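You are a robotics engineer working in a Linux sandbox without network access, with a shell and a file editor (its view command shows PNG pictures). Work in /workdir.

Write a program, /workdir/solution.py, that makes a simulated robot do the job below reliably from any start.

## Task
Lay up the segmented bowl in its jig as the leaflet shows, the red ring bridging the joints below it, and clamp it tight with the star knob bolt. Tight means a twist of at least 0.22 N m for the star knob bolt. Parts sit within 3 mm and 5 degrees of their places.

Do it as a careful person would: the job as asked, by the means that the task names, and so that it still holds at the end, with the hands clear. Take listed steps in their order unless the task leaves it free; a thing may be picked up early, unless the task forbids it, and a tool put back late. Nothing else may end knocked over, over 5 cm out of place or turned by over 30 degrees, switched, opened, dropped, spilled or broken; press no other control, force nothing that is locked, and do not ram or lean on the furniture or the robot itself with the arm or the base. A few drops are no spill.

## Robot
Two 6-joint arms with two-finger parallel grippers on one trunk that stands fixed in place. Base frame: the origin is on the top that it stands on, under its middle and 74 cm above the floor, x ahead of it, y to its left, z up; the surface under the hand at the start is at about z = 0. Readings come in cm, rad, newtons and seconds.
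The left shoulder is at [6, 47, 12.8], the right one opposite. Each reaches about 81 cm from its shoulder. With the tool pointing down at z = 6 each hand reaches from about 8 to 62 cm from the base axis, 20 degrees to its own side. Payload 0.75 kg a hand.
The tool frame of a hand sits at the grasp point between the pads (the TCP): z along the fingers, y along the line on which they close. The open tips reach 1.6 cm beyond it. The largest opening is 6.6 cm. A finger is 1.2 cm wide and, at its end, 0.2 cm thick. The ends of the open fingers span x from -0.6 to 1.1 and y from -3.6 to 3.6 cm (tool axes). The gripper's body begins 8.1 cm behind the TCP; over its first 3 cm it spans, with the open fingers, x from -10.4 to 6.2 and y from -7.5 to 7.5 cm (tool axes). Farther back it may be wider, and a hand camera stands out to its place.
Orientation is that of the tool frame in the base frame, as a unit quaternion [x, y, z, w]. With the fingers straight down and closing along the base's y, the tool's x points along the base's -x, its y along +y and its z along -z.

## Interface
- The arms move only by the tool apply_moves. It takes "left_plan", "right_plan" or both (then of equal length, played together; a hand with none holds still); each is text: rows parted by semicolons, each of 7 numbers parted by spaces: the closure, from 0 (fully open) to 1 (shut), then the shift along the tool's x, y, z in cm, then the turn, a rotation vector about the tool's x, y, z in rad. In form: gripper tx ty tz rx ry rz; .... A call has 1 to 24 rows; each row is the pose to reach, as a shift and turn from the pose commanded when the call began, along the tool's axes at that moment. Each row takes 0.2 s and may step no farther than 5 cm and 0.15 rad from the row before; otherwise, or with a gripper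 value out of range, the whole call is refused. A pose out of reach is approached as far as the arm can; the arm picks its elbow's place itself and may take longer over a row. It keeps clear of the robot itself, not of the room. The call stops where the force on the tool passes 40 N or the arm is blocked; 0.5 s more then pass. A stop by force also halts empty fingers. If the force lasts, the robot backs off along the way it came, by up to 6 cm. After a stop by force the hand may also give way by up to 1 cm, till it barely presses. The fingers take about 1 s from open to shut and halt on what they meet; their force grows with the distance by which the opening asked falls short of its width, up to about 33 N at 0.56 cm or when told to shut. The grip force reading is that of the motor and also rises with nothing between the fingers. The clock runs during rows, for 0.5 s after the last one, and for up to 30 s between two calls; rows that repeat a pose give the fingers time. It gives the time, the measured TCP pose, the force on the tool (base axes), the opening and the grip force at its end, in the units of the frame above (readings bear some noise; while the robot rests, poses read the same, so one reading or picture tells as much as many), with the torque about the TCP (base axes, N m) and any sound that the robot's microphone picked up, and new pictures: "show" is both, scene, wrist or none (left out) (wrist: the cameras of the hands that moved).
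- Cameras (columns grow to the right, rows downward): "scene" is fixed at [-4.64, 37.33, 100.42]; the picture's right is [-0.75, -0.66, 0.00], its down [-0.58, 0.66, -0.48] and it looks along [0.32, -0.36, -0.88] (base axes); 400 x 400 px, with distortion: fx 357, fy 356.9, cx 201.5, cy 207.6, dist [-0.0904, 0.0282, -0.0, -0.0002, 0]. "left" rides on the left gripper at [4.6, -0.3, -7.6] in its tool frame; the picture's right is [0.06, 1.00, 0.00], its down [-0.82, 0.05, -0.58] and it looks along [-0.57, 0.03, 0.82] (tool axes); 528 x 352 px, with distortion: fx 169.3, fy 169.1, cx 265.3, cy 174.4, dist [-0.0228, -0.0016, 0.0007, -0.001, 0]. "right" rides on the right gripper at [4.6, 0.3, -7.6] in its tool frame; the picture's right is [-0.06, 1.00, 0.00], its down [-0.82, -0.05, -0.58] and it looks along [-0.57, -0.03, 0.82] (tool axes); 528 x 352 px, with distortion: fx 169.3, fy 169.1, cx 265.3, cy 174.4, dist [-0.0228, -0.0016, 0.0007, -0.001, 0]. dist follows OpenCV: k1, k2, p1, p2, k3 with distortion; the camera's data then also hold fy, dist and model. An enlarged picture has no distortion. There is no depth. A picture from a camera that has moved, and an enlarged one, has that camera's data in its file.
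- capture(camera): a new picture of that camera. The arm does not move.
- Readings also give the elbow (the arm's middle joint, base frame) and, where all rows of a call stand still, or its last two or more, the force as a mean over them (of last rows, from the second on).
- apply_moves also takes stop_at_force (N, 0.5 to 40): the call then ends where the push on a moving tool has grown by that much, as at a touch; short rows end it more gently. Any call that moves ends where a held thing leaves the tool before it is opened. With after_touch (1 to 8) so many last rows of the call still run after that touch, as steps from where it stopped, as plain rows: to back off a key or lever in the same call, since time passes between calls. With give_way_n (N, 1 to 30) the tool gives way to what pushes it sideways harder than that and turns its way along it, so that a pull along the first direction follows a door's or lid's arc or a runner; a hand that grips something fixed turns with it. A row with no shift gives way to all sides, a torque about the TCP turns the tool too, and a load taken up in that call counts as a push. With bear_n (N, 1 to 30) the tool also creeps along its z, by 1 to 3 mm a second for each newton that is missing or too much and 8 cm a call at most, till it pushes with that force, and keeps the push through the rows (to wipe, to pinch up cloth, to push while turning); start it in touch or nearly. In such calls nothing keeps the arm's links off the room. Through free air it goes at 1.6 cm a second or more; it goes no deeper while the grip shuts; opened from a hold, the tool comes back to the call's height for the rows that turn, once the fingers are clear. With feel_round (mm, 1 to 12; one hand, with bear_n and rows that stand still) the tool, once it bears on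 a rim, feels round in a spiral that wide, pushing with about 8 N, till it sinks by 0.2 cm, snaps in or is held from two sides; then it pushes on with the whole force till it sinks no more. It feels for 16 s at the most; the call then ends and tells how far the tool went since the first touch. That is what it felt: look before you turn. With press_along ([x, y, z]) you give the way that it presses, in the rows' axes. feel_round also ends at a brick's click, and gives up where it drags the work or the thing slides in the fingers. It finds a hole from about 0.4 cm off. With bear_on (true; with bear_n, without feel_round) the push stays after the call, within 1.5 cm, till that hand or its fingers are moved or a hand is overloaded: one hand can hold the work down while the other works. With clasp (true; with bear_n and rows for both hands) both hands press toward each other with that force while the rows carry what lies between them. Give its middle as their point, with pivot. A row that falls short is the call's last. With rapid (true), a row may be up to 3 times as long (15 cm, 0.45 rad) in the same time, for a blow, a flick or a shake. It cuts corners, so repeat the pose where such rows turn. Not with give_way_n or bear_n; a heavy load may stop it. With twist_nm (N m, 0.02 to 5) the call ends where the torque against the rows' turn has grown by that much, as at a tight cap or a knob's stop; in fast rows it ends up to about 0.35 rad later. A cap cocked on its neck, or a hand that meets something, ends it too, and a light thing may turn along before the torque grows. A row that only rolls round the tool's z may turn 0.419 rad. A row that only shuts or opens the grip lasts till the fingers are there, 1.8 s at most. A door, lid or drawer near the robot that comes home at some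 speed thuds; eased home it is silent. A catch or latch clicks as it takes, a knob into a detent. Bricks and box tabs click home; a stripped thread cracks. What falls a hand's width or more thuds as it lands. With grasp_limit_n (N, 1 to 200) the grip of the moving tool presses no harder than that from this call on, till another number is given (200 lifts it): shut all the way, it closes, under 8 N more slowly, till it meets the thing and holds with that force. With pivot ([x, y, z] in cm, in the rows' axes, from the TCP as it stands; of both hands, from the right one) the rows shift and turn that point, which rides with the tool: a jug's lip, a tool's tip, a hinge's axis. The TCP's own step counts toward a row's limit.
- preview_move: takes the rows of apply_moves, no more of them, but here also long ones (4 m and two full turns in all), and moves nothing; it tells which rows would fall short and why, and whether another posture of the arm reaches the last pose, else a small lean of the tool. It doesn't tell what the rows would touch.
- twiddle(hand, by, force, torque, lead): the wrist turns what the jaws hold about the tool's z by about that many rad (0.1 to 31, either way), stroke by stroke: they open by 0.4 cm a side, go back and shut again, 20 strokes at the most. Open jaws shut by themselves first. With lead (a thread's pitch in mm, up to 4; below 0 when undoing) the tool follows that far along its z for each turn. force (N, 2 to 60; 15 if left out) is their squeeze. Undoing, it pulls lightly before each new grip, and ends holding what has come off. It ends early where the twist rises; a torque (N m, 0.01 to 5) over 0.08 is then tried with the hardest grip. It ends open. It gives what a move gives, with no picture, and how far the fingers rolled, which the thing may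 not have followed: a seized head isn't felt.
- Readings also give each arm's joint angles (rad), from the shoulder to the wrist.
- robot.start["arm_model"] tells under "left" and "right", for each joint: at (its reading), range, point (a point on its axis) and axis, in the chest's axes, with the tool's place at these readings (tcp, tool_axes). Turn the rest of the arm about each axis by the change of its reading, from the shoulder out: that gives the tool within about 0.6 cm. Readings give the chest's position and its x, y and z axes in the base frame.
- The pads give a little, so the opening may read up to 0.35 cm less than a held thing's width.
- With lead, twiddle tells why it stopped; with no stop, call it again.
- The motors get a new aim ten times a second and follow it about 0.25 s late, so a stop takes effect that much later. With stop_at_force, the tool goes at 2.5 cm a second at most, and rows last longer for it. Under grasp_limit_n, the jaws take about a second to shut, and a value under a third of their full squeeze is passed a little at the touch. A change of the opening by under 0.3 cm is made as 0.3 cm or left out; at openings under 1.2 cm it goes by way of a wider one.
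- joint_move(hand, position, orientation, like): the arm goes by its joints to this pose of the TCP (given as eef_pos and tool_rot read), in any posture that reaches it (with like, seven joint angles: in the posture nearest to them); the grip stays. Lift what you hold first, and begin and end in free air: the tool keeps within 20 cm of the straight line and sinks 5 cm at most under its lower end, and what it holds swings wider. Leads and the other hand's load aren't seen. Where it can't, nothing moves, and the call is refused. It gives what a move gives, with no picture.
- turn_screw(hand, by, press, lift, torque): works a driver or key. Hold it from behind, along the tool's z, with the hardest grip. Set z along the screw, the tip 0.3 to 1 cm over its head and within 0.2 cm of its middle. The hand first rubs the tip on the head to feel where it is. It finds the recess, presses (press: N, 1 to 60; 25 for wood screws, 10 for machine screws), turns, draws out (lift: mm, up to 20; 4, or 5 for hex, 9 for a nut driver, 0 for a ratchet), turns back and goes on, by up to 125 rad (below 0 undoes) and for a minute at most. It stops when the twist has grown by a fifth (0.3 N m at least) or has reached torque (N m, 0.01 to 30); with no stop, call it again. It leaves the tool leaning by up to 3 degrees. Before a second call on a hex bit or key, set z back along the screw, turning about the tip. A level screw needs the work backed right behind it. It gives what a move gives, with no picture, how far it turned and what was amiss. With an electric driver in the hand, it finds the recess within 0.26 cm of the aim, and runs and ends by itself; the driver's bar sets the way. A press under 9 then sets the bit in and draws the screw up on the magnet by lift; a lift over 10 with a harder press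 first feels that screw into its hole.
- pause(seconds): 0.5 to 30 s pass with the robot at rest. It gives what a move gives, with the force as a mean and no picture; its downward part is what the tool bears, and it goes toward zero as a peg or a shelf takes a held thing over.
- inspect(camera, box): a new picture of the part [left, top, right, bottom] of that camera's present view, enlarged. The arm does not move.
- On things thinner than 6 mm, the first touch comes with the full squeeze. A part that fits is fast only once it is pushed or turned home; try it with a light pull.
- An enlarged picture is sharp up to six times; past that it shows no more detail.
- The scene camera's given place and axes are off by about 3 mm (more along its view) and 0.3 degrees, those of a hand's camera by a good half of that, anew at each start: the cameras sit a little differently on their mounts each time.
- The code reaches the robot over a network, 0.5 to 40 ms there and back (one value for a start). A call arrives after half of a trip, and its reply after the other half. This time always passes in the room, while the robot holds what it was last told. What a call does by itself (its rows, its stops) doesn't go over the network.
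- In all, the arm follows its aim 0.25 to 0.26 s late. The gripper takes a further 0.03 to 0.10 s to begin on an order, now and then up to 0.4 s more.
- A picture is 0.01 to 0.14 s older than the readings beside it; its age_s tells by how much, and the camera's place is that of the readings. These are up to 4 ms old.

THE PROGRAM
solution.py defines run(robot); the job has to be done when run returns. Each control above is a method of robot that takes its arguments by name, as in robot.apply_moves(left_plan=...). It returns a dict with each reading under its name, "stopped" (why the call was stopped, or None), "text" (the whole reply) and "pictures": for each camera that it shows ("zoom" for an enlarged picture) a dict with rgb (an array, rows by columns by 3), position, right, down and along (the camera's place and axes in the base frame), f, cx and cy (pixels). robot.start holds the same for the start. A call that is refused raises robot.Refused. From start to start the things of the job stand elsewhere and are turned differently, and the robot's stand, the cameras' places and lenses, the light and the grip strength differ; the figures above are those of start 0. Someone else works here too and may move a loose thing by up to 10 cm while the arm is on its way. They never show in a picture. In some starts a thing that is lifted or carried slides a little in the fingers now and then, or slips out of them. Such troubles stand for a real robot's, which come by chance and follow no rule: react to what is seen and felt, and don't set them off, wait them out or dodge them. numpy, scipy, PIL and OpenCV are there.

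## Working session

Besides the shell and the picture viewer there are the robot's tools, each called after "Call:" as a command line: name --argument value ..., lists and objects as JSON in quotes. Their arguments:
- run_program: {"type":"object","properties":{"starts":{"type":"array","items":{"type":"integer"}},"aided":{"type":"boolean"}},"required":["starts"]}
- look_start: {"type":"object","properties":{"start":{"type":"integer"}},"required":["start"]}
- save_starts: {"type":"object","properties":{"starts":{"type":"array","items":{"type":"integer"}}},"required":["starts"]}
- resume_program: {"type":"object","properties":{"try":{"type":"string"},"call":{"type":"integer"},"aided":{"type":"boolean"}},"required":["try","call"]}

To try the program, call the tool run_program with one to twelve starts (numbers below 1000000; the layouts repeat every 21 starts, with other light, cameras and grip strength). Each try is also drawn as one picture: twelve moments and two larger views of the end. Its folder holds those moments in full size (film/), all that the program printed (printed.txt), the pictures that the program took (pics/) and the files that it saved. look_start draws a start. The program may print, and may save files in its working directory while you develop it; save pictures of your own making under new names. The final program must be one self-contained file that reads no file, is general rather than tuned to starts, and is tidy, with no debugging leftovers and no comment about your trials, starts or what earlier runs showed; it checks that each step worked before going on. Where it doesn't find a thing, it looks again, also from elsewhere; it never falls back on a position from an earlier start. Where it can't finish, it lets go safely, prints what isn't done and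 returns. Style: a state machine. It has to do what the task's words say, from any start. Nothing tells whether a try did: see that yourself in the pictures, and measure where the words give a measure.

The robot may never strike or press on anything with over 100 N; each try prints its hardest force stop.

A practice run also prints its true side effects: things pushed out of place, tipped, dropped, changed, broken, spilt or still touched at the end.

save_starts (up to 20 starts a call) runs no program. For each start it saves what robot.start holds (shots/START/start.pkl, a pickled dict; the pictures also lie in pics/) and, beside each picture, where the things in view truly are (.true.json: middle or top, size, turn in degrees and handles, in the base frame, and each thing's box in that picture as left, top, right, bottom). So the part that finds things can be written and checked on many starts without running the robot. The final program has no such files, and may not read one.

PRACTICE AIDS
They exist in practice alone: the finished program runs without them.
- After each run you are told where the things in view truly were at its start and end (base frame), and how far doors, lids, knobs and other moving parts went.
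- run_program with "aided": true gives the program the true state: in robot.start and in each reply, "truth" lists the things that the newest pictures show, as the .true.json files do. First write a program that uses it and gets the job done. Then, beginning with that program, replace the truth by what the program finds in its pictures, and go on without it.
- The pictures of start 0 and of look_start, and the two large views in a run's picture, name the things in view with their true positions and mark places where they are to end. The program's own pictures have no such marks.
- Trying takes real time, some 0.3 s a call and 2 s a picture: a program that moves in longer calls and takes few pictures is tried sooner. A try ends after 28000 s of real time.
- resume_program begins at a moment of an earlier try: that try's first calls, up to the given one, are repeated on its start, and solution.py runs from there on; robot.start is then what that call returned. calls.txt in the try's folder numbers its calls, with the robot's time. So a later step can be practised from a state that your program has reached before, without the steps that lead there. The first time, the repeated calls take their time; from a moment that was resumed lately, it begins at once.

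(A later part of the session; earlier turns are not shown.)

```bash
cd /workdir; cat src/6_planner.py; cat dev/logwrap.py; cat dev/resume.py dev/snap.py dev/x5.py
```

```text
# ------------------------------------------------------------------------------------------ planner

INWARD_LIMIT, ELBOW_RADIUS = 76.3 * DEG, 6.8
HOVER, LIFT, RELAY_COST = 7.0, 5.0, 8.0
SKEWS = (0, -14, 14, -25, 25, -33, 33, -39, 39, -44, 44, -49, 49)
DETOURS = [(0, 0), (1.5, 0), (3, 0), (3, 5), (0, -5), (7, 0), (3, -6), (7, 6), (0, -10), (5, 12), (7, -6), (5, -12),
           (13, 6), (13, 14), (13, -12), (20, 10)]
PAD = (0.2, 0, 1.1)
PALM = np.array([(x, s * y) for x, y in ((6.2, 4), (3.5, 7.5), (-4, 7.5), (-10.4, 3.5)) for s in (-1, 1)])
BODY = np.vstack([extrude(PALM, -8.1, -12), extrude([(-12.5, -3), (-12.5, 3)], -11, -15),
                  extrude(polygon(4.5, 8), -12, -24)])
KNUCKLES = extrude([(x, y) for x in (-2.5, 2.5) for y in (-7, 7)], -5.8, -8.1)


class Room:
    """The obstacles as points, to tell which postures and ways are clear."""

    hulls = {}

    def __init__(self, world, without=None):
        self.world = world
        face = [(12 * t + back, y, 29 * t) for t in np.linspace(0, 1, 14) for y in np.linspace(-21, 21, 18)
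                for back in (np.linspace(0, 20 * (1 - t), 6) if abs(y) == 21 else [0])]
        columns = [(centre, radius, z) for centre, _ in ROBOT_FEET[1:]
                   for radius, z in ((10.5, 1), (8.5, 4), (8.5, 8), (8.5, 12), (8, 16))]
        columns += [((0, 0), 5 if z < 8 else 3.2, z) for z in range(1, 45, 3)]
        self.points = np.vstack([apply(world.leaflet.pose, face)]
                                + [extrude(polygon(r, int(r * 3)) + c, z, z)[:int(r * 3)] for c, r, z in columns]
                                + [apply(t.pose, np.vstack([t.shape.samples[::2, :3], t.shape.corners, t.shape.skin]))
                                   for t in (world.jig, *world.things) if t is not without])

    def hand(self, opening):
        key = round(opening, 1)
        if key not in self.hulls:
            pieces = [finger(key, -1), finger(key, 1), KNUCKLES, BODY]
            self.hulls[key] = [(points, hull(points)) for points in pieces]
        return self.hulls[key]

    def gap(self, corners, planes, frame, points, floor):
        """How far a convex piece in this pose stays from the points, the floor and the walls, at least."""
        placed = apply(frame, corners)
        x, y, z = (placed - self.world.jig.place).T
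        gap = min(z.min() - floor, TABLE_AHEAD - x.max(), TABLE_ASIDE + y.min(), TABLE_ASIDE + 10 - y.max(), 3.0)
        near = points[((points > placed.min(axis=0) - 3) & (points < placed.max(axis=0) + 3)).all(axis=1)]
        return min(gap, outside(planes @ inv(frame), near).min()) if len(near) else gap

    def free_for(self, thing, frame, gap):
        return all(self.gap(corners, planes, frame, self.points, -3) > gap for corners, planes in thing.shape.solids)

    def finger_gaps(self, thing, tool, opening):
        """How far each finger stays from the thing that it is to take."""
        return [outside(planes @ inv(tool), thing.surface()).min() for _, planes in self.hand(opening)[:2]]

    def clearance(self, tool, opening, held=None, floor=0.0):
        """The gaps round the fingers, with what they hold, and round the rest of the hand."""
        points = self.points[norm(self.points[:, :2] - tool[:2, 3], axis=1) < 32]
        gaps = [self.gap(corners, planes, tool, points, floor) for corners, planes in self.hand(opening)]
        load = [self.gap(corners, planes, tool @ held.in_hand, points, floor)
                for corners, planes in held.shape.solids] if held else []
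        return min(gaps[:2] + load), min(gaps[2:])

    def elbow_gap(self, arm, q):
        """How far the elbow stays from the side wall."""
        elbow = arm.chain(q + arm.errors[:6])[2][2]
        return TABLE_ASIDE + (elbow - self.world.jig.place)[1] - ELBOW_RADIUS

    def route(self, arm, goal, held=None):
        """Joint angles along a clear way to the goal, raised and drawn in or out as far as need be."""
        def gaps(q):
            opening = max(arm.opening, arm.width())
            return np.r_[self.clearance(arm.forward(q)[0], opening, held, floor=3.0), self.elbow_gap(arm, q)]

        start = arm.joints()
        times = np.linspace(0, 1, max(len(arm.steps(start, goal)) + 1, 5))[1:-1]
        tool, jacobian, _ = arm.chain((start + goal) / 2)
        inward = unit(np.r_[(arm.shoulder - tool[:3, 3])[:2], 0])
        needed = np.minimum(np.minimum(gaps(start), gaps(goal)) - 0.2, [1.5, 1.2, 0.9])
        for lift, pull in DETOURS:
            bulge = np.linalg.solve(jacobian.T @ jacobian + np.eye(6), jacobian[:3].T @ (lift * Z + pull * inward))
            bulge[3:] = 0, -bulge[1] - bulge[2], 0
            path = start + np.outer(times, goal - start) + np.outer(np.sin(np.pi * times) ** 0.7, bulge)
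            if all(allowed(arm, q, 0) and (gaps(q) >= needed).all() for q in path):
                return [*path, goal]
        raise Trouble(f"no clear way for the {arm.name} arm")

    def strain(self, arm, tool, opening, finger_gap=1.2):
        """How awkward a pose is for the arm, or None if it is out of reach or not clear."""
        q = arm.solve(tool)
        if q is None or q[2] < 0.5 or q[4] < 0.45:
            return None
        q = arm.inverse(tool) if abs(q[0] * arm.side - INWARD_LIMIT) < 0.15 else q - arm.errors[:6]
        if not allowed(arm, q, 0.06) or self.elbow_gap(arm, q) < 1.2:
            return None
        fingers, body = self.clearance(tool, opening)
        if fingers < finger_gap or body < 1.0:
            return None
        return (max(0.8 - q[2], 0) * 2 + max(0.9 - q[4], 0) * 2 + max(abs(q[5]) - 2.6, 0)
                + max(2.5 - body, 0) * 0.6 + max(q[0] * arm.side - INWARD_LIMIT + 0.1, 0) * 4)

    def vantage(self, arm, point, distance, heading=None, side=None):
        """A pose from which the hand's camera sees this point well, facing this way or aslant from this
        side if one is given."""
        bearing = np.arctan2(*(point - arm.shoulder)[1::-1])
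        sight = arm.mount[:3, 3] + distance * unit(np.array([-0.17, 0, 1]))
        leans = [(0, 0)] + [axis * angle * DEG for axis in polygon(1, 8, bearing) for angle in (12, 24, 36)]
        found, roll = [], arm.joints()[5]
        for yaw, lean in itertools.product(np.arange(-150, 151, 30) * DEG, leans):
            tool = turn([*lean, 0]) @ turn(Z * (bearing + yaw)) @ DOWN
            tool[:3, 3] = point - tool[:3, :3] @ sight
            strain = self.strain(arm, tool, arm.opening, 2.5)
            if strain is not None:
                strain += 0.3 * abs(yaw + roll) if heading is None else abs(yaw - heading)
                slant = unit(tool[:3, :3] @ (arm.mount[:3, 3] - sight))[:2]
                strain += 2 * norm(lean) if side is None else 6 * norm(slant - polygon(0.45, 1, side))
                found.append((strain, len(found), tool))
        if not found:
            raise Trouble(f"the {arm.name} camera cannot be brought to see the place")
        return min(found)[2]


def allowed(arm, q, margin):
    """Whether these motor angles are within the joints' ranges and keep the arm off the trunk."""
    low, high = arm.limits.T
    return (q > low + margin).all() and (q < high - margin).all() and q[0] * arm.side < INWARD_LIMIT - margin / 4


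class Grasp:
    """A way to take a kind of thing from above. The pads close along a heading across a point of the
    thing as it lies on a level top, and the lowest corner of their tips comes to that point's height.
    It is good enough to "seat" the thing in the jig, only to "carry" it aside, or only to "slide" it.
    A thing that stands on edge (rolled by that angle) is taken to "tip" it, and let go half way over."""

    def __init__(self, kind, point, heading, lean, opening, width, use, cost=0.0, rolled=0):
        tool = turn(Z * heading * DEG) @ DOWN @ turn(Y * lean * DEG)
        lowest = apply(tool, finger(opening, 1)[:2])[:, 2].min()
        tool[:3, 3] = np.subtract(point, [*apply(tool, PAD)[:2], lowest])
        self.in_hand, self.opening, self.width = inv(tool) @ on_edge(kind, rolled), opening, width
        self.use, self.cost = use, cost + (lean / 40) ** 2
        self.ending = inv(RESTS[kind]) @ shift(z=0.2 * bool(rolled)) @ on_edge(kind, rolled / 2)


def on_edge(kind, angle):
    """The pose of a thing on a level top, when it is rolled up from lying flat by this angle."""
    frame = turn(Y * angle * DEG) @ RESTS[kind]
    corners = apply(frame, SHAPES[kind].corners)
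    return shift(-corners[:, 0].mean(), 0, -corners[:, 2].min()) @ frame if angle else frame


def tip_grasps(kind, height, thickness):
    return [Grasp(kind, (0, 0, height - 1.2), heading, lean, thickness + 1.6, thickness, "tip", 2, rolled)
            for rolled in (-90, 90) for heading in (-90, 90) for lean in range(-45, 46, 15)]


def segment_grasps(kind, width):
    """Always across the two parallel faces: a grip on the slanted ends would squeeze the segment out."""
    return ([Grasp(kind, (0, 0, 0.9), heading, lean, width + room, width, "seat" if abs(lean) < 40 else "carry", cost)
             for heading in (-90, 90) for lean in range(-48, 49, 12) for room, cost in ((1.4, 0), (0.7, 1.5))]
            + [Grasp(kind, (0, y, 1.35), heading, lean, width + 0.6, width, "carry", 4)
               for heading in (-90, 90) for lean in (-30, 0, 30) for y in (-0.8, 0.8)]
            + [Grasp(kind, (0, 0, 1.3), heading, lean, FULL_OPENING, width, "slide")
               for heading in (-90, 90) for lean in range(-56, 57, 8)] + tip_grasps(kind, width, RING))


GRASPS = {
    "dark": segment_grasps("dark", BIG_WIDTH),
    "pale": segment_grasps("pale", BIG_WIDTH),
    "red": segment_grasps("red", RED_WIDTH),
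    "foot": [Grasp("foot", (0, 0, 1.65), 0, lean, 6.2, 4.6, "seat") for lean in (-30, -15, 0, 15, 30)],
    "spacer": [Grasp("spacer", (0, 0, 0.35), 0, lean, 4.8, 3.4, "seat") for lean in (-30, -15, 0, 15, 30)]
    + tip_grasps("spacer", 3.4, SPACER),
    "bolt": [Grasp("bolt", (0, 0, 0.7), heading, lean, 5.6, 4.0, "seat" if heading == 0 and -40 < lean < 0 else "carry")
             for heading in (0, 180) for lean in range(-45, 46, 15)],
}
Move = namedtuple("Move", "thing arm grasp source target slot")


class Planner:
    """Chooses which arm takes which thing, how, and whether it has to be set aside on the way."""

    def __init__(self, world, arms):
        self.world, self.arms, self.failures = world, arms, Counter()

    def ways(self, kind, *uses):
        return [(arm, grasp) for arm in self.arms for grasp in GRASPS[kind] if grasp.use in uses]

    def holds(self, room, poses, ways, lift):
        """For each of these ways (an arm and a grasp) that works at one of the poses: its cost and that pose."""
        found = {}
        for (arm, grasp), frame in itertools.product(ways, poses):
            tool = frame @ inv(grasp.in_hand)
            cost = room.strain(arm, tool, grasp.opening, 0.12)
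            others = (tool @ shift(z=-HOVER), shift(z=lift) @ tool)
            if cost is not None and all(room.strain(arm, other, grasp.opening, 0.12) is not None for other in others):
                cost += grasp.cost / 2 + 0.03 * abs(arm.solve(tool)[5]) + self.failures[arm, grasp]
                if cost < found.get((arm, grasp), [np.inf])[0]:
                    found[arm, grasp] = (cost, frame)
        return found

    def picks(self, thing):
        ways = self.ways(thing.kind, "seat", "carry", *["tip"] * thing.astray)
        return self.holds(Room(self.world, thing), alike(thing.kind, thing.pose, thing.astray), ways, LIFT)

    def seats(self, slot):
        room = Room(self.world, self.world.occupant(slot))
        return self.holds(room, alike(slot.kind, slot.pose, spun=True), self.ways(slot.kind, "seat"), 3.4)

    def choose(self, things, slots, busy):
        """The next move, such that as many things as can be go straight to their slots."""
        picks, seats = [self.picks(thing) for thing in things], [self.seats(slot) for slot in slots]
        costs, ways = np.zeros((len(things), len(slots))), {}
        for (i, thing), (j, slot) in itertools.product(enumerate(things), enumerate(slots)):
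            direct = {way: picks[i][way][0] + seats[j][way][0] + 0.3 * (way[0] is not busy)
                      for way in picks[i] if way in seats[j]}
            ways[i, j] = min(direct, key=direct.get, default=None)
            costs[i, j] = direct.get(ways[i, j], RELAY_COST * (1 + (not picks[i]) + 9 * (not seats[j])))
            costs[i, j] += (100 * max(0.88 - thing.merit, 0) - 20 * (thing.slot is slot)
                            + 0.01 * norm(thing.place - slot.pose[:3, 3]))
        pairs = sorted(zip(*linear_sum_assignment(costs)), key=costs.__getitem__)
        for i, j in pairs:
            way = ways[i, j]
            if way:
                return Move(things[i], *way, picks[i][way][1], seats[j][way][1], slots[j])
            if things[i].slot:
                return self.clear_away(things[i])
            move = self.relay(things[i], picks[i], seats[j]) if picks[i] else self.slide(things[i])
            if move:
                return move
        return self.push(things[pairs[0][0]])

    def relay(self, thing, picks, seats):
        """A move to a free place on the table from where the thing can go on to its slot."""
        picks, seats = cheapest(picks, 8), cheapest(seats, 8)
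        room, options = Room(self.world, thing), []
        for tried, frame in enumerate(self.free_places(room, thing, self.world.jig.place)):
            poses = alike(thing.kind, frame)
            firsts = self.holds(room, poses, picks, LIFT)
            seconds = firsts and self.holds(room, poses, seats, LIFT)
            if seconds:
                onward = min(seconds[way][0] + seats[way][0] for way in seconds)
                options += [(picks[way][0] + cost + onward, way, target) for way, (cost, target) in firsts.items()]
            if options and (tried > 60 or not PERIODS[thing.kind] or min(option[0] for option in options) < 1.2):
                break
        if options:
            _, way, target = min(options, key=lambda option: option[0])
            return Move(thing, *way, picks[way][1], target, None)

    def askew_grips(self, room, thing):
        """Ways to straddle a segment askew, so that the jaws turn it square as they shut, the cheapest
        first. With each goes the pose that the segment is turned to."""
        found = []
        for (arm, grasp), skew in itertools.product(self.ways(thing.kind, "slide"), SKEWS):
            turned = thing.pose @ turn(Z * skew * DEG)
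            tool = turned @ inv(grasp.in_hand)
            low, high = room.finger_gaps(thing, tool, grasp.opening)
            turned = shift(*tool[:3, 1] * (low - high) / 2) @ turned
            if low + high > 0.75 and room.free_for(thing, turned, 0.2):
                found += [(cost + 0.6 / (low + high) + abs(skew) / 60, arm, grasp, turned)
                          for cost, _ in self.holds(room, [turned], [(arm, grasp)], 0).values()]
        return [grip[1:] for grip in sorted(found, key=lambda grip: grip[0])]

    def slide(self, thing):
        """A move that slides a segment which cannot be gripped well along the table to where it can."""
        room = Room(self.world, thing)
        steps = itertools.product(range(-9, 10, 3), range(-9, 10, 3), [0], [0], [0], np.arange(-60, 61, 20) * DEG)
        motions = sorted(map(np.array, steps), key=lambda step: norm(step[:2]) + 4 * abs(step[5]))
        for (arm, grasp, turned), motion in itertools.product(self.askew_grips(room, thing)[:5], motions):
            sweep = [nudge(turned, motion * part) for part in (1, 0.75, 0.5, 0.25)]
            if all(self.world.on_table(frame[:3, 3], 3) and room.free_for(thing, frame, 0.4)
                   and self.holds(room, [frame], [(arm, grasp)], 0) for frame in sweep):
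                picks = self.holds(room, sweep[:1], self.ways(thing.kind, "seat"), LIFT)
                if picks and min(cost for cost, _ in picks.values()) < 0.5:
                    return Move(thing, arm, grasp, turned, sweep[0], None)

    def clear_away(self, thing):
        """A move that takes a thing that is astray or in the way, and lays it flat on the table."""
        for way, (_, source) in cheapest(self.picks(thing), 1).items():
            return self.set_aside(Move(thing, *way, source, None, None))
        return self.push(thing)

    def push(self, thing):
        """A move in which the shut fingertips push a thing squarely toward the open."""
        room, middle = Room(self.world, thing), apply(thing.pose, thing.shape.filling().mean(axis=0))
        around = room.points[room.points[:, 2] > middle[2] - 0.6, :2]

        def crowding(step):
            gap = cdist(around, thing.surface()[:, :2] + step).min()
            return 0.03 * norm(middle[:2] + step - [26, np.copysign(24, middle[1])]) - min(gap, 1.5)

        for step in sorted((step for length in (2, 3.5) for step in polygon(length, 4, yaw_of(thing.pose))), key=crowding):
            target, options = shift(*step) @ thing.pose, []
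            for heading, lean in itertools.product(range(0, 360, 20), range(-48, 49, 16)):
                grasp = Grasp(thing.kind, middle, heading, lean, 0, 0, "slide")
                tools = (shift(*-back * unit(step)) @ RESTS[thing.kind] @ inv(grasp.in_hand) for back in np.arange(8, 0, -0.15))
                *_, last_clear = None, *itertools.takewhile(lambda tool: min(room.finger_gaps(thing, tool, 0)) > 0.3, tools)
                if last_clear is not None:
                    grasp.in_hand = inv(last_clear) @ thing.pose
                    ways = self.holds(room, [thing.pose], [(arm, grasp) for arm in self.arms], 0)
                    options += [(ways[way][0], way) for way in self.holds(room, [target], ways, 0)]
            if options:
                return Move(thing, *min(options, key=lambda option: option[0])[1], thing.pose, target, None)
        self.world.lose(thing)
        raise Trouble(f"the {thing.kind} part lies where the fingers cannot get at it")

    def set_aside(self, move):
        """The move that puts the thing down, in the same grasp, on a free place nearby."""
        thing, arm, grasp = move[:3]
        room, options = Room(self.world, thing), []
        for tried, frame in enumerate(self.free_places(room, thing, thing.place)):
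            poses = [flat @ grasp.ending for flat in alike(thing.kind, frame)]
            options += self.holds(room, poses, [(arm, grasp)], LIFT).values()
            cost, target = min(options, key=lambda option: option[0], default=(np.inf, None))
            if cost - grasp.cost / 2 - self.failures[arm, grasp] < 0.1 + tried / 100:
                break
        if not options:
            raise Trouble(f"there is no free place for the {thing.kind} part")
        return move._replace(target=target, slot=None)

    def free_places(self, room, thing, near):
        """Poses in which the thing could lie on the table with room to spare, the nearest first."""
        grid = np.array(list(itertools.product(np.arange(14, 54, 3.0), np.arange(-45, 46, 3.0), [0])))
        low = room.points[room.points[:, 2] < 8, :2]
        for spot in sorted(grid[self.world.on_table(grid, 5)], key=lambda spot: norm(spot - near)):
            if norm(spot - self.world.jig.place) > 13 and norm(low - spot[:2], axis=1).min() > 3.5:
                for yaw in np.arange(0, max(PERIODS[thing.kind], 0.01), 30 * DEG):
                    frame = level(*spot, yaw) @ RESTS[thing.kind]
                    if room.free_for(thing, frame, 2):
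                        yield frame


def cheapest(holds, count):
    return dict(sorted(holds.items(), key=lambda item: item[1][0])[:count])


def alike(kind, frame, spun=False):
    """The poses that are as good as this one: a round thing may be spun about its axis. (The bolt's
    pose on the table tells which side is up, so it is spun only if asked.)"""
    if not PERIODS[kind] or kind == "bolt" and spun:
        return [frame @ turn(Z * yaw) for yaw in np.arange(0, 360, 20) * DEG]
    return [frame]


import pickle, time, traceback
class Watchdog(BaseException): pass
T0=time.time()
class Logged:
    def __init__(s,r): s.r=r; s.start=r.start; s.Refused=r.Refused; s.log=[('start',{},dict(r.start))]
    def __getattr__(s,n):
        def f(**kw):
            t=time.time()
            if t-T0>2100 or len(s.log)>1100: raise Watchdog('watchdog')
            try: r=getattr(s.r,n)(**kw)
            except s.Refused as e: s.log.append((n,kw,{'refused':str(e)})); raise
            s.log.append((n,kw,dict(r,wall=(t,time.time())))); return r
        return f
_run=run
def run(robot):
    L=Logged(robot)
    try: _run(L)
    except (Exception,Watchdog): print(traceback.format_exc()[-900:])
    finally: pickle.dump(L.log,open('log.pkl','wb'))


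class U(pickle.Unpickler):
    def persistent_load(s,p): return globals()[p[1]] if p[0]=='class' else s.link if p[0]=='link' else SHAPES[p[1]]
def restore(robot,path='/workdir/dev/snap.pkl'):
    u=U(open(path,'rb')); u.link=Link(robot); J=object.__new__(Job); J.__dict__.update(u.load()); return J
# snap.py RUN CALL : pickles the Job at the state boundary that ends at this call -> /workdir/dev/snap.pkl
from replay import *
G={}; N=int(sys.argv[2])
class P(pickle.Pickler):
    def persistent_id(s,o):
        t=type(o).__name__
        if isinstance(o,type) and G.get(o.__name__) is o and o.__name__ in('Arm','World','Thing','Slot','Planner','Move','Grasp','Shape'): return ('class',o.__name__)
        if t=='Link': return ('link',)
        if t=='Shape':
            for k,v in G['SHAPES'].items():
                if v is o: return ('shape',k)
    def reducer_override(s,o):
        if type(o).__name__=='Move': return (type(o),tuple(o))
        if type(o).__name__ in('Arm','World','Thing','Slot','Planner','Grasp','Shape'): return (object.__new__,(type(o),),{k:v for k,v in o.__dict__.items() if k!='picture'})
        return NotImplemented
def hook(J,n,i0):
    if J.R.i>=N:
        print('snap after',n,'at call',J.R.i)
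        P(open('/workdir/dev/snap.pkl','wb')).dump({k:v for k,v in J.__dict__.items() if not callable(v) and k not in('R','views')}); raise End('done')
replay(sys.argv[1],hook,G=G)
def _run(robot):
    J=restore(robot); W=J.world; a=J.arms[0]; t=[t for t in W.of_kind('dark') if not t.slot][0]
    for k in range(3):
        t0=time.process_time(); J.move=J.planner.push(t) if k<2 else J.planner.slide(t); s=J.approach
        if not J.move: print('no slide'); break
        print('plan',round(time.process_time()-t0,1),J.move.target[:3,3].round(1),(J.move.source@inv(J.move.grasp.in_hand))[:3,2].round(2))
        while s!=J.choose:
            n=s.__name__; s=s(); print(n,a.tool()[:3,3].round(2),a.width(),a.reading('wrist_force'),t.place.round(2),round(yaw_of(t.pose)/DEG))
        if t not in W.things: print('lost'); J.examine(); t=[t for t in W.of_kind('dark') if not t.slot][0]
```

```bash
cd /workdir; cat dev/bv.py dev/t59.py dev/replay.py dev/r1.py dev/common.py; ls runs | tail -8; ls dev
```

```text
from common import *
from types import SimpleNamespace as NS
def views(run):
    for o in pickle.load(open(f'/tmp/boltviews_{run}.pkl','rb')):
        v=View(o['pic']); v.pose,v.blind,v.opening,v.arm=o['pose'],o['blind'],o['opening'],NS(mount=o['mount']); v.i=o['i']
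        yield o,v,[Thing(k,p,FIXED) for k,p in o['things']]
from bv import *
ims=[]; neg=[]; rng=np.random.default_rng(0)
for run in ('015','031'):
  for o,v,others in views(run):
    if not o['own']: continue
    t0=time.time(); m,b=v.match('bolt',o['bolt'][:3,3],2.5)
    starts=[shift(*d,0)@b.pose for d in [(0,0),*polygon(.45,6)]]
    plain=Thing('bolt',b.pose); s0=v.best_fit(plain,starts,others,(6,4,3,2,2))
    star=Thing('bolt',b.pose,LOOSE,STAR_BOLT); s1=v.best_fit(star,starts,others,(6,4,3,2,2)); t1=time.time()
    print(run,o['i'],f'match {m:.2f}',b.place[:2].round(1),round(yaw_of(b.pose@inv(RESTS['bolt']))/DEG),f'plain {s0:.2f} {v.standout(plain)[0]:.2f}',plain.place[:2].round(1),f'star {s1:.2f} {v.standout(Thing("bolt",star.pose))[0]:.2f}',star.place.round(1),round(yaw_of(star.pose@inv(RESTS['bolt']))/DEG),f'{t1-t0:.1f}s')
    c=np.int32(v.project(star.place)); im=draw(v,[star],3,gain=1.7); x,y=max(c[0]-55,0)*3,max(c[1]-35,0)*3; ims.append(im[y:y+330,x:x+330])
    for k in range(6):
        p=b.place+np.r_[polygon(rng.uniform(6,9),1,rng.uniform(0,7))[0],0]
        if norm((p-others[0].place)[:2])<12 or not v.shows(p[None]).all(): continue
        m,f=v.match('bolt',p,2.5); f2=Thing('bolt',f.pose); s=v.best_fit(f2,[shift(*d,0)@f.pose for d in [(0,0),*polygon(.45,6)]],others,(6,4,3,2,2)); neg.append((m,s,v.standout(f2)[0]))
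neg=np.array(neg); print(len(neg)); print(neg[np.argsort(-neg[:,:2].sum(1))[:8]])
tile(ims[:16],4)
# replays a run's log through that run's own solution.py (or src with cur=True), calling hook(job,state_name,i) after each state
import glob,pickle,sys,time,numpy as np,cv2
np.set_printoptions(precision=2,suppress=True,linewidth=220)
class End(BaseException): pass
class Replay:
    class Refused(Exception): pass
    def __init__(s,L): s.L=L; s.i=0; s.start=L[0][2]
    def __getattr__(s,n):
        def f(**kw):
            if s.i+1>=len(s.L): raise End('log ends')
            if s.L[s.i+1][0]!=n: raise End(f'diverged at {s.i+1}: {n} vs {s.L[s.i+1][0]}')
            s.i+=1; r=s.L[s.i][2]
            if 'refused' in r: raise s.Refused(r['refused'])
            return r
        return f
def replay(run,hook=None,cur=False,G=None,quiet=False):
    d=sorted(glob.glob('/workdir/runs/'+run))[-1]; L=pickle.load(open(d+'/log.pkl','rb')); G={} if G is None else G
    if cur:
        for f in sorted(glob.glob('/workdir/src/*.py')): exec(compile(open(f).read(),f,'exec'),G)
    else: exec(compile(open(d+'/solution.py').read().split('import pickle, time, traceback')[0],d+'/solution.py','exec'),G)
    R=Replay(L); J=G['Job'](R); J.R=R; J.views=[]; pic=J.world.picture
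    if quiet: G['print']=lambda *a,**k: None
    def picture(*a,**k):
        v=pic(*a,**k); v.i=R.i; v.prior=v.pose; J.views=J.views[-3:]+[v]; return v
    J.world.picture=picture
    import inspect
    names=[n for n in G['Job'].__dict__ if callable(G['Job'].__dict__[n]) and f'self.{n}' in ''.join(l for l in open(d+'/solution.py').read().replace(f'self.{n}(','').splitlines(True)) and n!='run']
    for n in names:
        def mk(n,f):
            def w():
                i0=R.i
                try: return f()
                finally:
                    if hook: hook(J,n,i0)
            w.__name__=n; return w
        setattr(J,n,mk(n,getattr(J,n)))
    try: J.run()
    except End as e: print('END',e)
    return J
def tile(ims,cols,name='a',size=None):
    h=max(i.shape[0] for i in ims); w=max(i.shape[1] for i in ims)
    ims=[np.pad(i,((0,h-i.shape[0]),(0,w-i.shape[1]),(0,0))) for i in ims]; ims+=[ims[0]*0]*(-len(ims)%cols)
    im=np.vstack([np.hstack(ims[i:i+cols]) for i in range(0,len(ims),cols)])
    if size: im=cv2.resize(im,None,fx=size,fy=size,interpolation=cv2.INTER_AREA)
    cv2.imwrite(f'/workdir/v/{name}.png',im[:,:,::-1])
def draw(view,things,k=2,others=(),gain=1.0,crop=None,label=''):
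    im=np.uint8(np.clip(view.rgb*gain,0,255)); im=cv2.resize(im,None,fx=k,fy=k,interpolation=cv2.INTER_CUBIC)
    for t,(p,_,_) in zip(things,view.visible_edges(things,others)):
        for u in view.project(p): cv2.circle(im,tuple(int(v) for v in ((u+.5)*k-.5)*16),10,(0,255,0),-1,cv2.LINE_AA,4)
    if crop: im=im[int(crop[1]*k):int(crop[3]*k),int(crop[0]*k):int(crop[2]*k)].copy()
    cv2.putText(im,f'{getattr(view,"i","")} {label}',(3,14),0,.5,(255,255,0),1); return im
from replay import *
G={}; ims=[]
def hook(J,n,i0):
    m=J.move; d=G['difference']; inv=np.linalg.inv; S=np.array([10,10,10,57.3,57.3,57.3]); r=J.link.readings
    if n=='survey': print('survey',dict(J.world.missing()),[(t.kind,t.place[:2].round().tolist(),round(float(t.merit),2)) for t in J.world.things if t.merit<.85]); return
    if not m or n=='choose': return
    v=J.views[-1]; t=m.thing; s=f'{J.R.i:4d} {n:9s}{t.kind:6s}{m.arm.name[0]} '
    if n in('approach','carry','check') and v.i>i0:
        s+=f'sup {v.support.get(t) or 0:.2f} jig {v.support.get(J.world.jig) or 0:.2f} cam {d(v.pose,v.prior)*S} '
        ims.append(draw(v,[J.world.jig,*J.world.things],2,crop=(120,60,410,320),label=n,gain=1.3))
    if n=='approach': s+=f'stand {v.standout(t)[0]:.2f}'
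    if n=='approach': s+=f' {m.grasp.use} {t.place} {G["yaw_of"](t.pose)*57.3:.0f}'
    if n=='grip': s+=f'w {m.arm.width()} {d(t.in_hand,m.grasp.in_hand)*S if t.in_hand is not None else ""}'
    if n=='carry': s+=f'inhand {d(t.in_hand,m.grasp.in_hand)*S}'
    if n=='seat': s+=f'calls {J.R.i-i0} at {d(inv(m.target)@m.arm.tool()@t.in_hand,np.eye(4))*S} F {r[m.arm.name+"_wrist_force"]}'
    if n=='check': s+=f'off {d(inv(m.target)@t.pose,np.eye(4))*S}'
    print(s)
J=replay(sys.argv[1],hook,G=G)
a,b=(int(x) for x in sys.argv[2:4]) if len(sys.argv)>2 else (0,9)
tile(ims[a:b],3,size=.8)
import glob,pickle,json,sys,time
for f in sorted(glob.glob('/workdir/src/*.py')): exec(compile(open(f).read(),f,'exec'))
np.set_printoptions(precision=2,suppress=True,linewidth=200)
def tile(ims,cols,name='a',size=None):
    h=max(i.shape[0] for i in ims); w=max(i.shape[1] for i in ims)
    ims=[np.pad(i,((0,h-i.shape[0]),(0,w-i.shape[1]),(0,0))) for i in ims]; ims+=[ims[0]*0]*(-len(ims)%cols)
    im=np.vstack([np.hstack(ims[i:i+cols]) for i in range(0,len(ims),cols)])
    if size: im=cv2.resize(im,None,fx=size,fy=size,interpolation=cv2.INTER_AREA)
    cv2.imwrite(f'/workdir/v/{name}.png',im[:,:,::-1])
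def load(p): return pickle.load(open(sorted(glob.glob('/workdir/runs/'+p+'/log.pkl'))[-1],'rb'))
def draw(view,things,k=2,others=(),gain=1.0):
    im=np.uint8(np.clip(view.rgb*gain,0,255)); im[...,2]=np.where(view.blind>0,im[...,2]//2+70,im[...,2]); im=cv2.resize(im,None,fx=k,fy=k,interpolation=cv2.INTER_CUBIC)
    for t,(p,_,_) in zip(things,view.visible_edges(things,others)):
        for u in view.project(p): cv2.circle(im,tuple(int(v) for v in ((u+.5)*k-.5)*16),12,(0,255,0),-1,cv2.LINE_AA,4)
        if len(p): cv2.putText(im,t.kind[:2],tuple(int(v) for v in view.project(p).mean(0)*k),0,.4,(0,255,255),1)
    return im
class Fake:
    Refused=KeyError
    def __init__(s,L): s.start=L[0][2]
def truth(s):
    out=[]
    for c in('scene','left','right'):
        for t in json.load(open(f'/workdir/shots/{s%21}/pics/000_{c}.true.json'))['things']:
            k='foot' if 'foot' in t['name'] else t['name'].split()[0]
            if k in SHAPES and not any(norm(o.place[:2]-t['centre'][:2])<1 for o in out): out.append(Thing(k,level(*t['centre'][:2],0,t['yaw']*DEG)@RESTS[k]))
    return out
026_start49
027_start49
028_start6
029_start10
029_start27
029_start40
030_start70
031_start51
bv.py
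cams5.pkl
cams5b.pkl
cases.pkl
checks.pkl
common.py
e2.py
e3.py
e4.py
e5.py
e6.py
e7.py
e8.py
ed.py
kin0.py
lib0.py
logwrap.py
pics.py
plot.py
r1.py
replay.py
resume.py
sim.py
snap.pkl
snap.py
src_v1
t1.py
t10.py
t11.py
t12.py
t13.py
t14.py
t15.py
t16.py
t17.py
t18.py
t19.py
t2.py
t20.py
t21.py
t22.py
t23.py
t24.py
t25.py
t26.py
t27.py
t28.py
t29.py
t3.py
t30.py
t31.py
t32.py
t33.out
t33.py
t34.py
t35.py
t36.py
t37.py
t38.py
t39.py
t4.py
t40.py
t41.py
t42.py
t5.py
t50.py
t51.py
t52.py
t53.py
t54.py
t55.py
t56.py
t57.py
t58.py
t59.py
t6.py
t60.py
t7.py
t8.py
t9.py
vis0.py
x1.py
x2.py
x3.py
x4.py
x5.py
x6.py
z7.pkl
```

```bash
cd /workdir/dev; cat t60.py; cat t55.py; timeout 300 python t59.py; cat ../runs/031_start51/printed.txt
```

```text
from common import *
from sim import Sim
J=Job(Sim(0)); A={a.name:a for a in J.arms}
np.set_printoptions(formatter={'float':lambda x:f'{x:5.2f}'})
for r in ('015','025','030','031'):
  rec=pickle.load(open(f'/tmp/rec_{r}.pkl','rb'))
  for gain in (0,.05,.1,.2,.3):
    D={h:np.zeros((2,6)) for h in A}; E=[]; C=[]
    for x in rec:
        a=A[x['arm']]; T,Jc,_=a.chain(x['goal'])
        if T[2,3]<3.9: continue
        d=x['dir']; used=np.where(d>0,*x['drag'])*(d!=0); m=x['goal']-x['q']
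        if abs(m).max()>.03: continue
        e=m+used-np.where(d>0,*D[x['arm']])*(d!=0); E.append(e); C.append(Jc@e)
        D[x['arm']]+=gain*np.clip(e,-.006,.006)*[d>0,d<0]
    print(r,gain,np.sqrt(np.mean(np.square(E),0))*1e3,np.sqrt(np.mean(np.square(C),0))[:3]*10, D['left'][0]*1e3 if gain==.05 else '',D['left'][1]*1e3 if gain==.05 else '')
# per arrive(): wanted joint change, miss (mrad), drag
from replay import *
import replay as RP
run=sys.argv[1]; a,b=int(sys.argv[2]),int(sys.argv[3])
d=sorted(glob.glob('/workdir/runs/'+run))[-1]; L=pickle.load(open(d+'/log.pkl','rb')); G={}
exec(compile(open(d+'/solution.py').read().split('import pickle, time, traceback')[0],d+'/solution.py','exec'),G); G['print']=lambda *a:None
R=Replay(L); J=G['Job'](R); f=G['Arm'].follow; rec=[]
np.set_printoptions(precision=1,suppress=True,linewidth=220,formatter={'float':lambda x:f'{x:6.1f}'})
def follow(s,path,**k):
    q0=s.joints(); c0=s.command; dr=f(s,path,**k); q=s.joints()
    rec.append(dict(i=R.i,arm=s.name,q0=q0,goal=path[-1],q=q,c0=c0,c=s.command,dir=dr,drag=s.drag.copy(),loads=s.loads(q),w=s.width()))
    if a<=R.i<=b: print(R.i,s.name[0],'want',np.clip((path[-1]-q0)*1e3,-99,99),'miss',(path[-1]-q)*1e3,'c-q',(s.command-q)*1e3,'mm',(s.chain(path[-1])[0]-s.chain(q)[0])[:3,3]*10)
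    return dr
G['Arm'].follow=follow
try: J.run()
except End: pass
pickle.dump(rec,open(f'/tmp/rec_{run[:3]}.pkl','wb'))
for x in J.arms: print(x.name,x.drag*1e3)
015 422 match 0.88 [ 41.5 -30.7] 72 plain 0.77 0.68 [ 41.7 -30.3] star 0.89 0.68 [ 41.7 -30.3   1.8] 76 0.4s
031 611 match 0.95 [ 32.3 -31.6] 75 plain 0.69 0.84 [ 32.5 -31.2] star 0.79 0.83 [ 32.5 -31.1   1.8] 71 0.5s
031 639 match 0.94 [ 38.3 -12.2] 174 plain 0.61 0.84 [ 38.2 -12. ] star 0.76 0.78 [ 38.1 -11.9   1.8] -180 0.5s
031 641 match 0.88 [ 38.2 -11.9] -180 plain 0.64 0.78 [ 38.1 -12. ] star 0.79 0.80 [ 38.1 -11.9   1.8] -180 0.5s
031 649 match 0.95 [ 38.3 -12.3] 177 plain 0.74 0.80 [ 38.1 -12. ] star 0.78 0.72 [ 38.1 -11.9   1.8] -180 0.5s
031 657 match 0.57 [36.7 -9.6] -165 plain 0.25 0.41 [36.4 -9.6] star 0.28 0.28 [36.5 -9.9  1.9] -165 0.5s
031 666 match 0.94 [ 38.5 -12. ] 177 plain 0.61 0.88 [ 38.1 -12. ] star 0.69 0.84 [ 38.1 -11.9   1.8] 180 0.5s
031 674 match 0.87 [ 37.9 -12.1] -180 plain 0.71 0.72 [ 38.2 -11.9] star 0.80 0.74 [ 38.1 -11.9   1.9] -180 0.5s
031 682 match 0.89 [ 38.  -12.1] -180 plain 0.63 0.73 [ 38.1 -11.8] star 0.80 0.75 [ 38.  -11.9   1.8] -180 0.5s
031 690 match 0.88 [ 38.  -12.2] 177 plain 0.63 0.61 [ 38.1 -11.8] star 0.79 0.73 [ 38.1 -11.9   1.8] -180 0.5s
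031 699 match 0.66 [ 38.1 -12.5] -177 plain 0.57 0.56 [ 38.1 -12.3] star 0.56 0.58 [ 38.1 -12.3   1.8] -177 0.5s
031 709 match 0.63 [ 41.6 -13. ] -159 plain 0.47 0.33 [ 41.2 -12.7] star 0.47 0.39 [ 41.3 -12.8   1.8] -159 0.5s
031 718 match 0.88 [ 41.1 -12.2] -150 plain 0.79 0.86 [ 41.  -12.2] star 0.87 0.87 [ 41.1 -12.2   1.8] -151 0.4s
031 726 match 0.91 [ 41.1 -12.2] -150 plain 0.79 0.90 [ 41.  -12.2] star 0.88 0.91 [ 41.1 -12.2   1.8] -151 0.4s
031 734 match 0.87 [ 41.6 -12.3] -156 plain 0.69 0.78 [ 41.  -12.2] star 0.78 0.79 [ 41.  -12.2   1.8] -153 0.5s
031 743 match 0.66 [ 41.3 -12.8] -150 plain 0.75 0.40 [ 41.1 -12.3] star 0.73 0.40 [ 41.1 -12.3   1.9] -151 0.5s
031 753 match 0.64 [ 41.3 -12.7] -159 plain 0.54 0.50 [ 41.2 -12.9] star 0.53 0.51 [ 41.2 -12.9   1.9] -158 0.5s
031 762 match 0.72 [ 41.9 -11.8] -153 plain 0.57 0.67 [ 41.7 -11.6] star 0.57 0.66 [ 41.7 -11.6   1.9] -151 0.5s
74
[[ 0.5   0.78 -0.06]
 [ 0.46  0.72 -0.05]
 [ 0.64  0.51  0.27]
 [ 0.51  0.6   0.4 ]
 [ 0.5   0.6   0.04]
 [ 0.65  0.38  0.2 ]
 [ 0.6   0.37  0.3 ]
 [ 0.59  0.37  0.51]]
grip: the right arm stopped (stopped in row 6 (right hand): the held thing left the tool; the commanded pose is now the measured one)
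carry: the left arm stopped (stopped in row 7 (left hand): the held thing left the tool; the commanded pose is now the measured one)
carry: the left arm stopped (stopped in row 23 (left hand): the held thing left the tool; the commanded pose is now the measured one)
seat: the left arm stopped (stopped in row 5 (left hand): the held thing left the tool; the commanded pose is now the measured one)
seat: the left arm does not come to rest where it should
insert_bolt: the right arm does not come to rest where it should
:
  File "solution.py", line 2023, in run
    try: _run(L)
         ~~~~^^^
  File "solution.py", line 2004, in run
    Job(robot).run()
    ~~~~~~~~~~~~~~^^
  File "solution.py", line 1613, in run
    state = state()
  File "solution.py", line 1840, in check
    self.world.confirm(self.world.look(arm), thing)
                       ~~~~~~~~~~~~~~~^^^^^
  File "solution.py", line 981, in look
    view = self.picture(arm, box)
  File "solution.py", line 943, in picture
    return View(self.link.call("capture", camera=camera)["pictures"][camera], arm)
                ~~~~~~~~~~~~~~^^^^^^^^^^^^^^^^^^^^^^^^^^
  File "solution.py", line 143, in call
    reply = getattr(self.robot, name)(**arguments)
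  File "solution.py", line 2015, in f
    if t-T0>2100 or len(s.log)>1100: raise Watchdog('watchdog')
                                     ^^^^^^^^^^^^^^^^^^^^^^^^^^
<run_path>.Watchdog: watchdog
```

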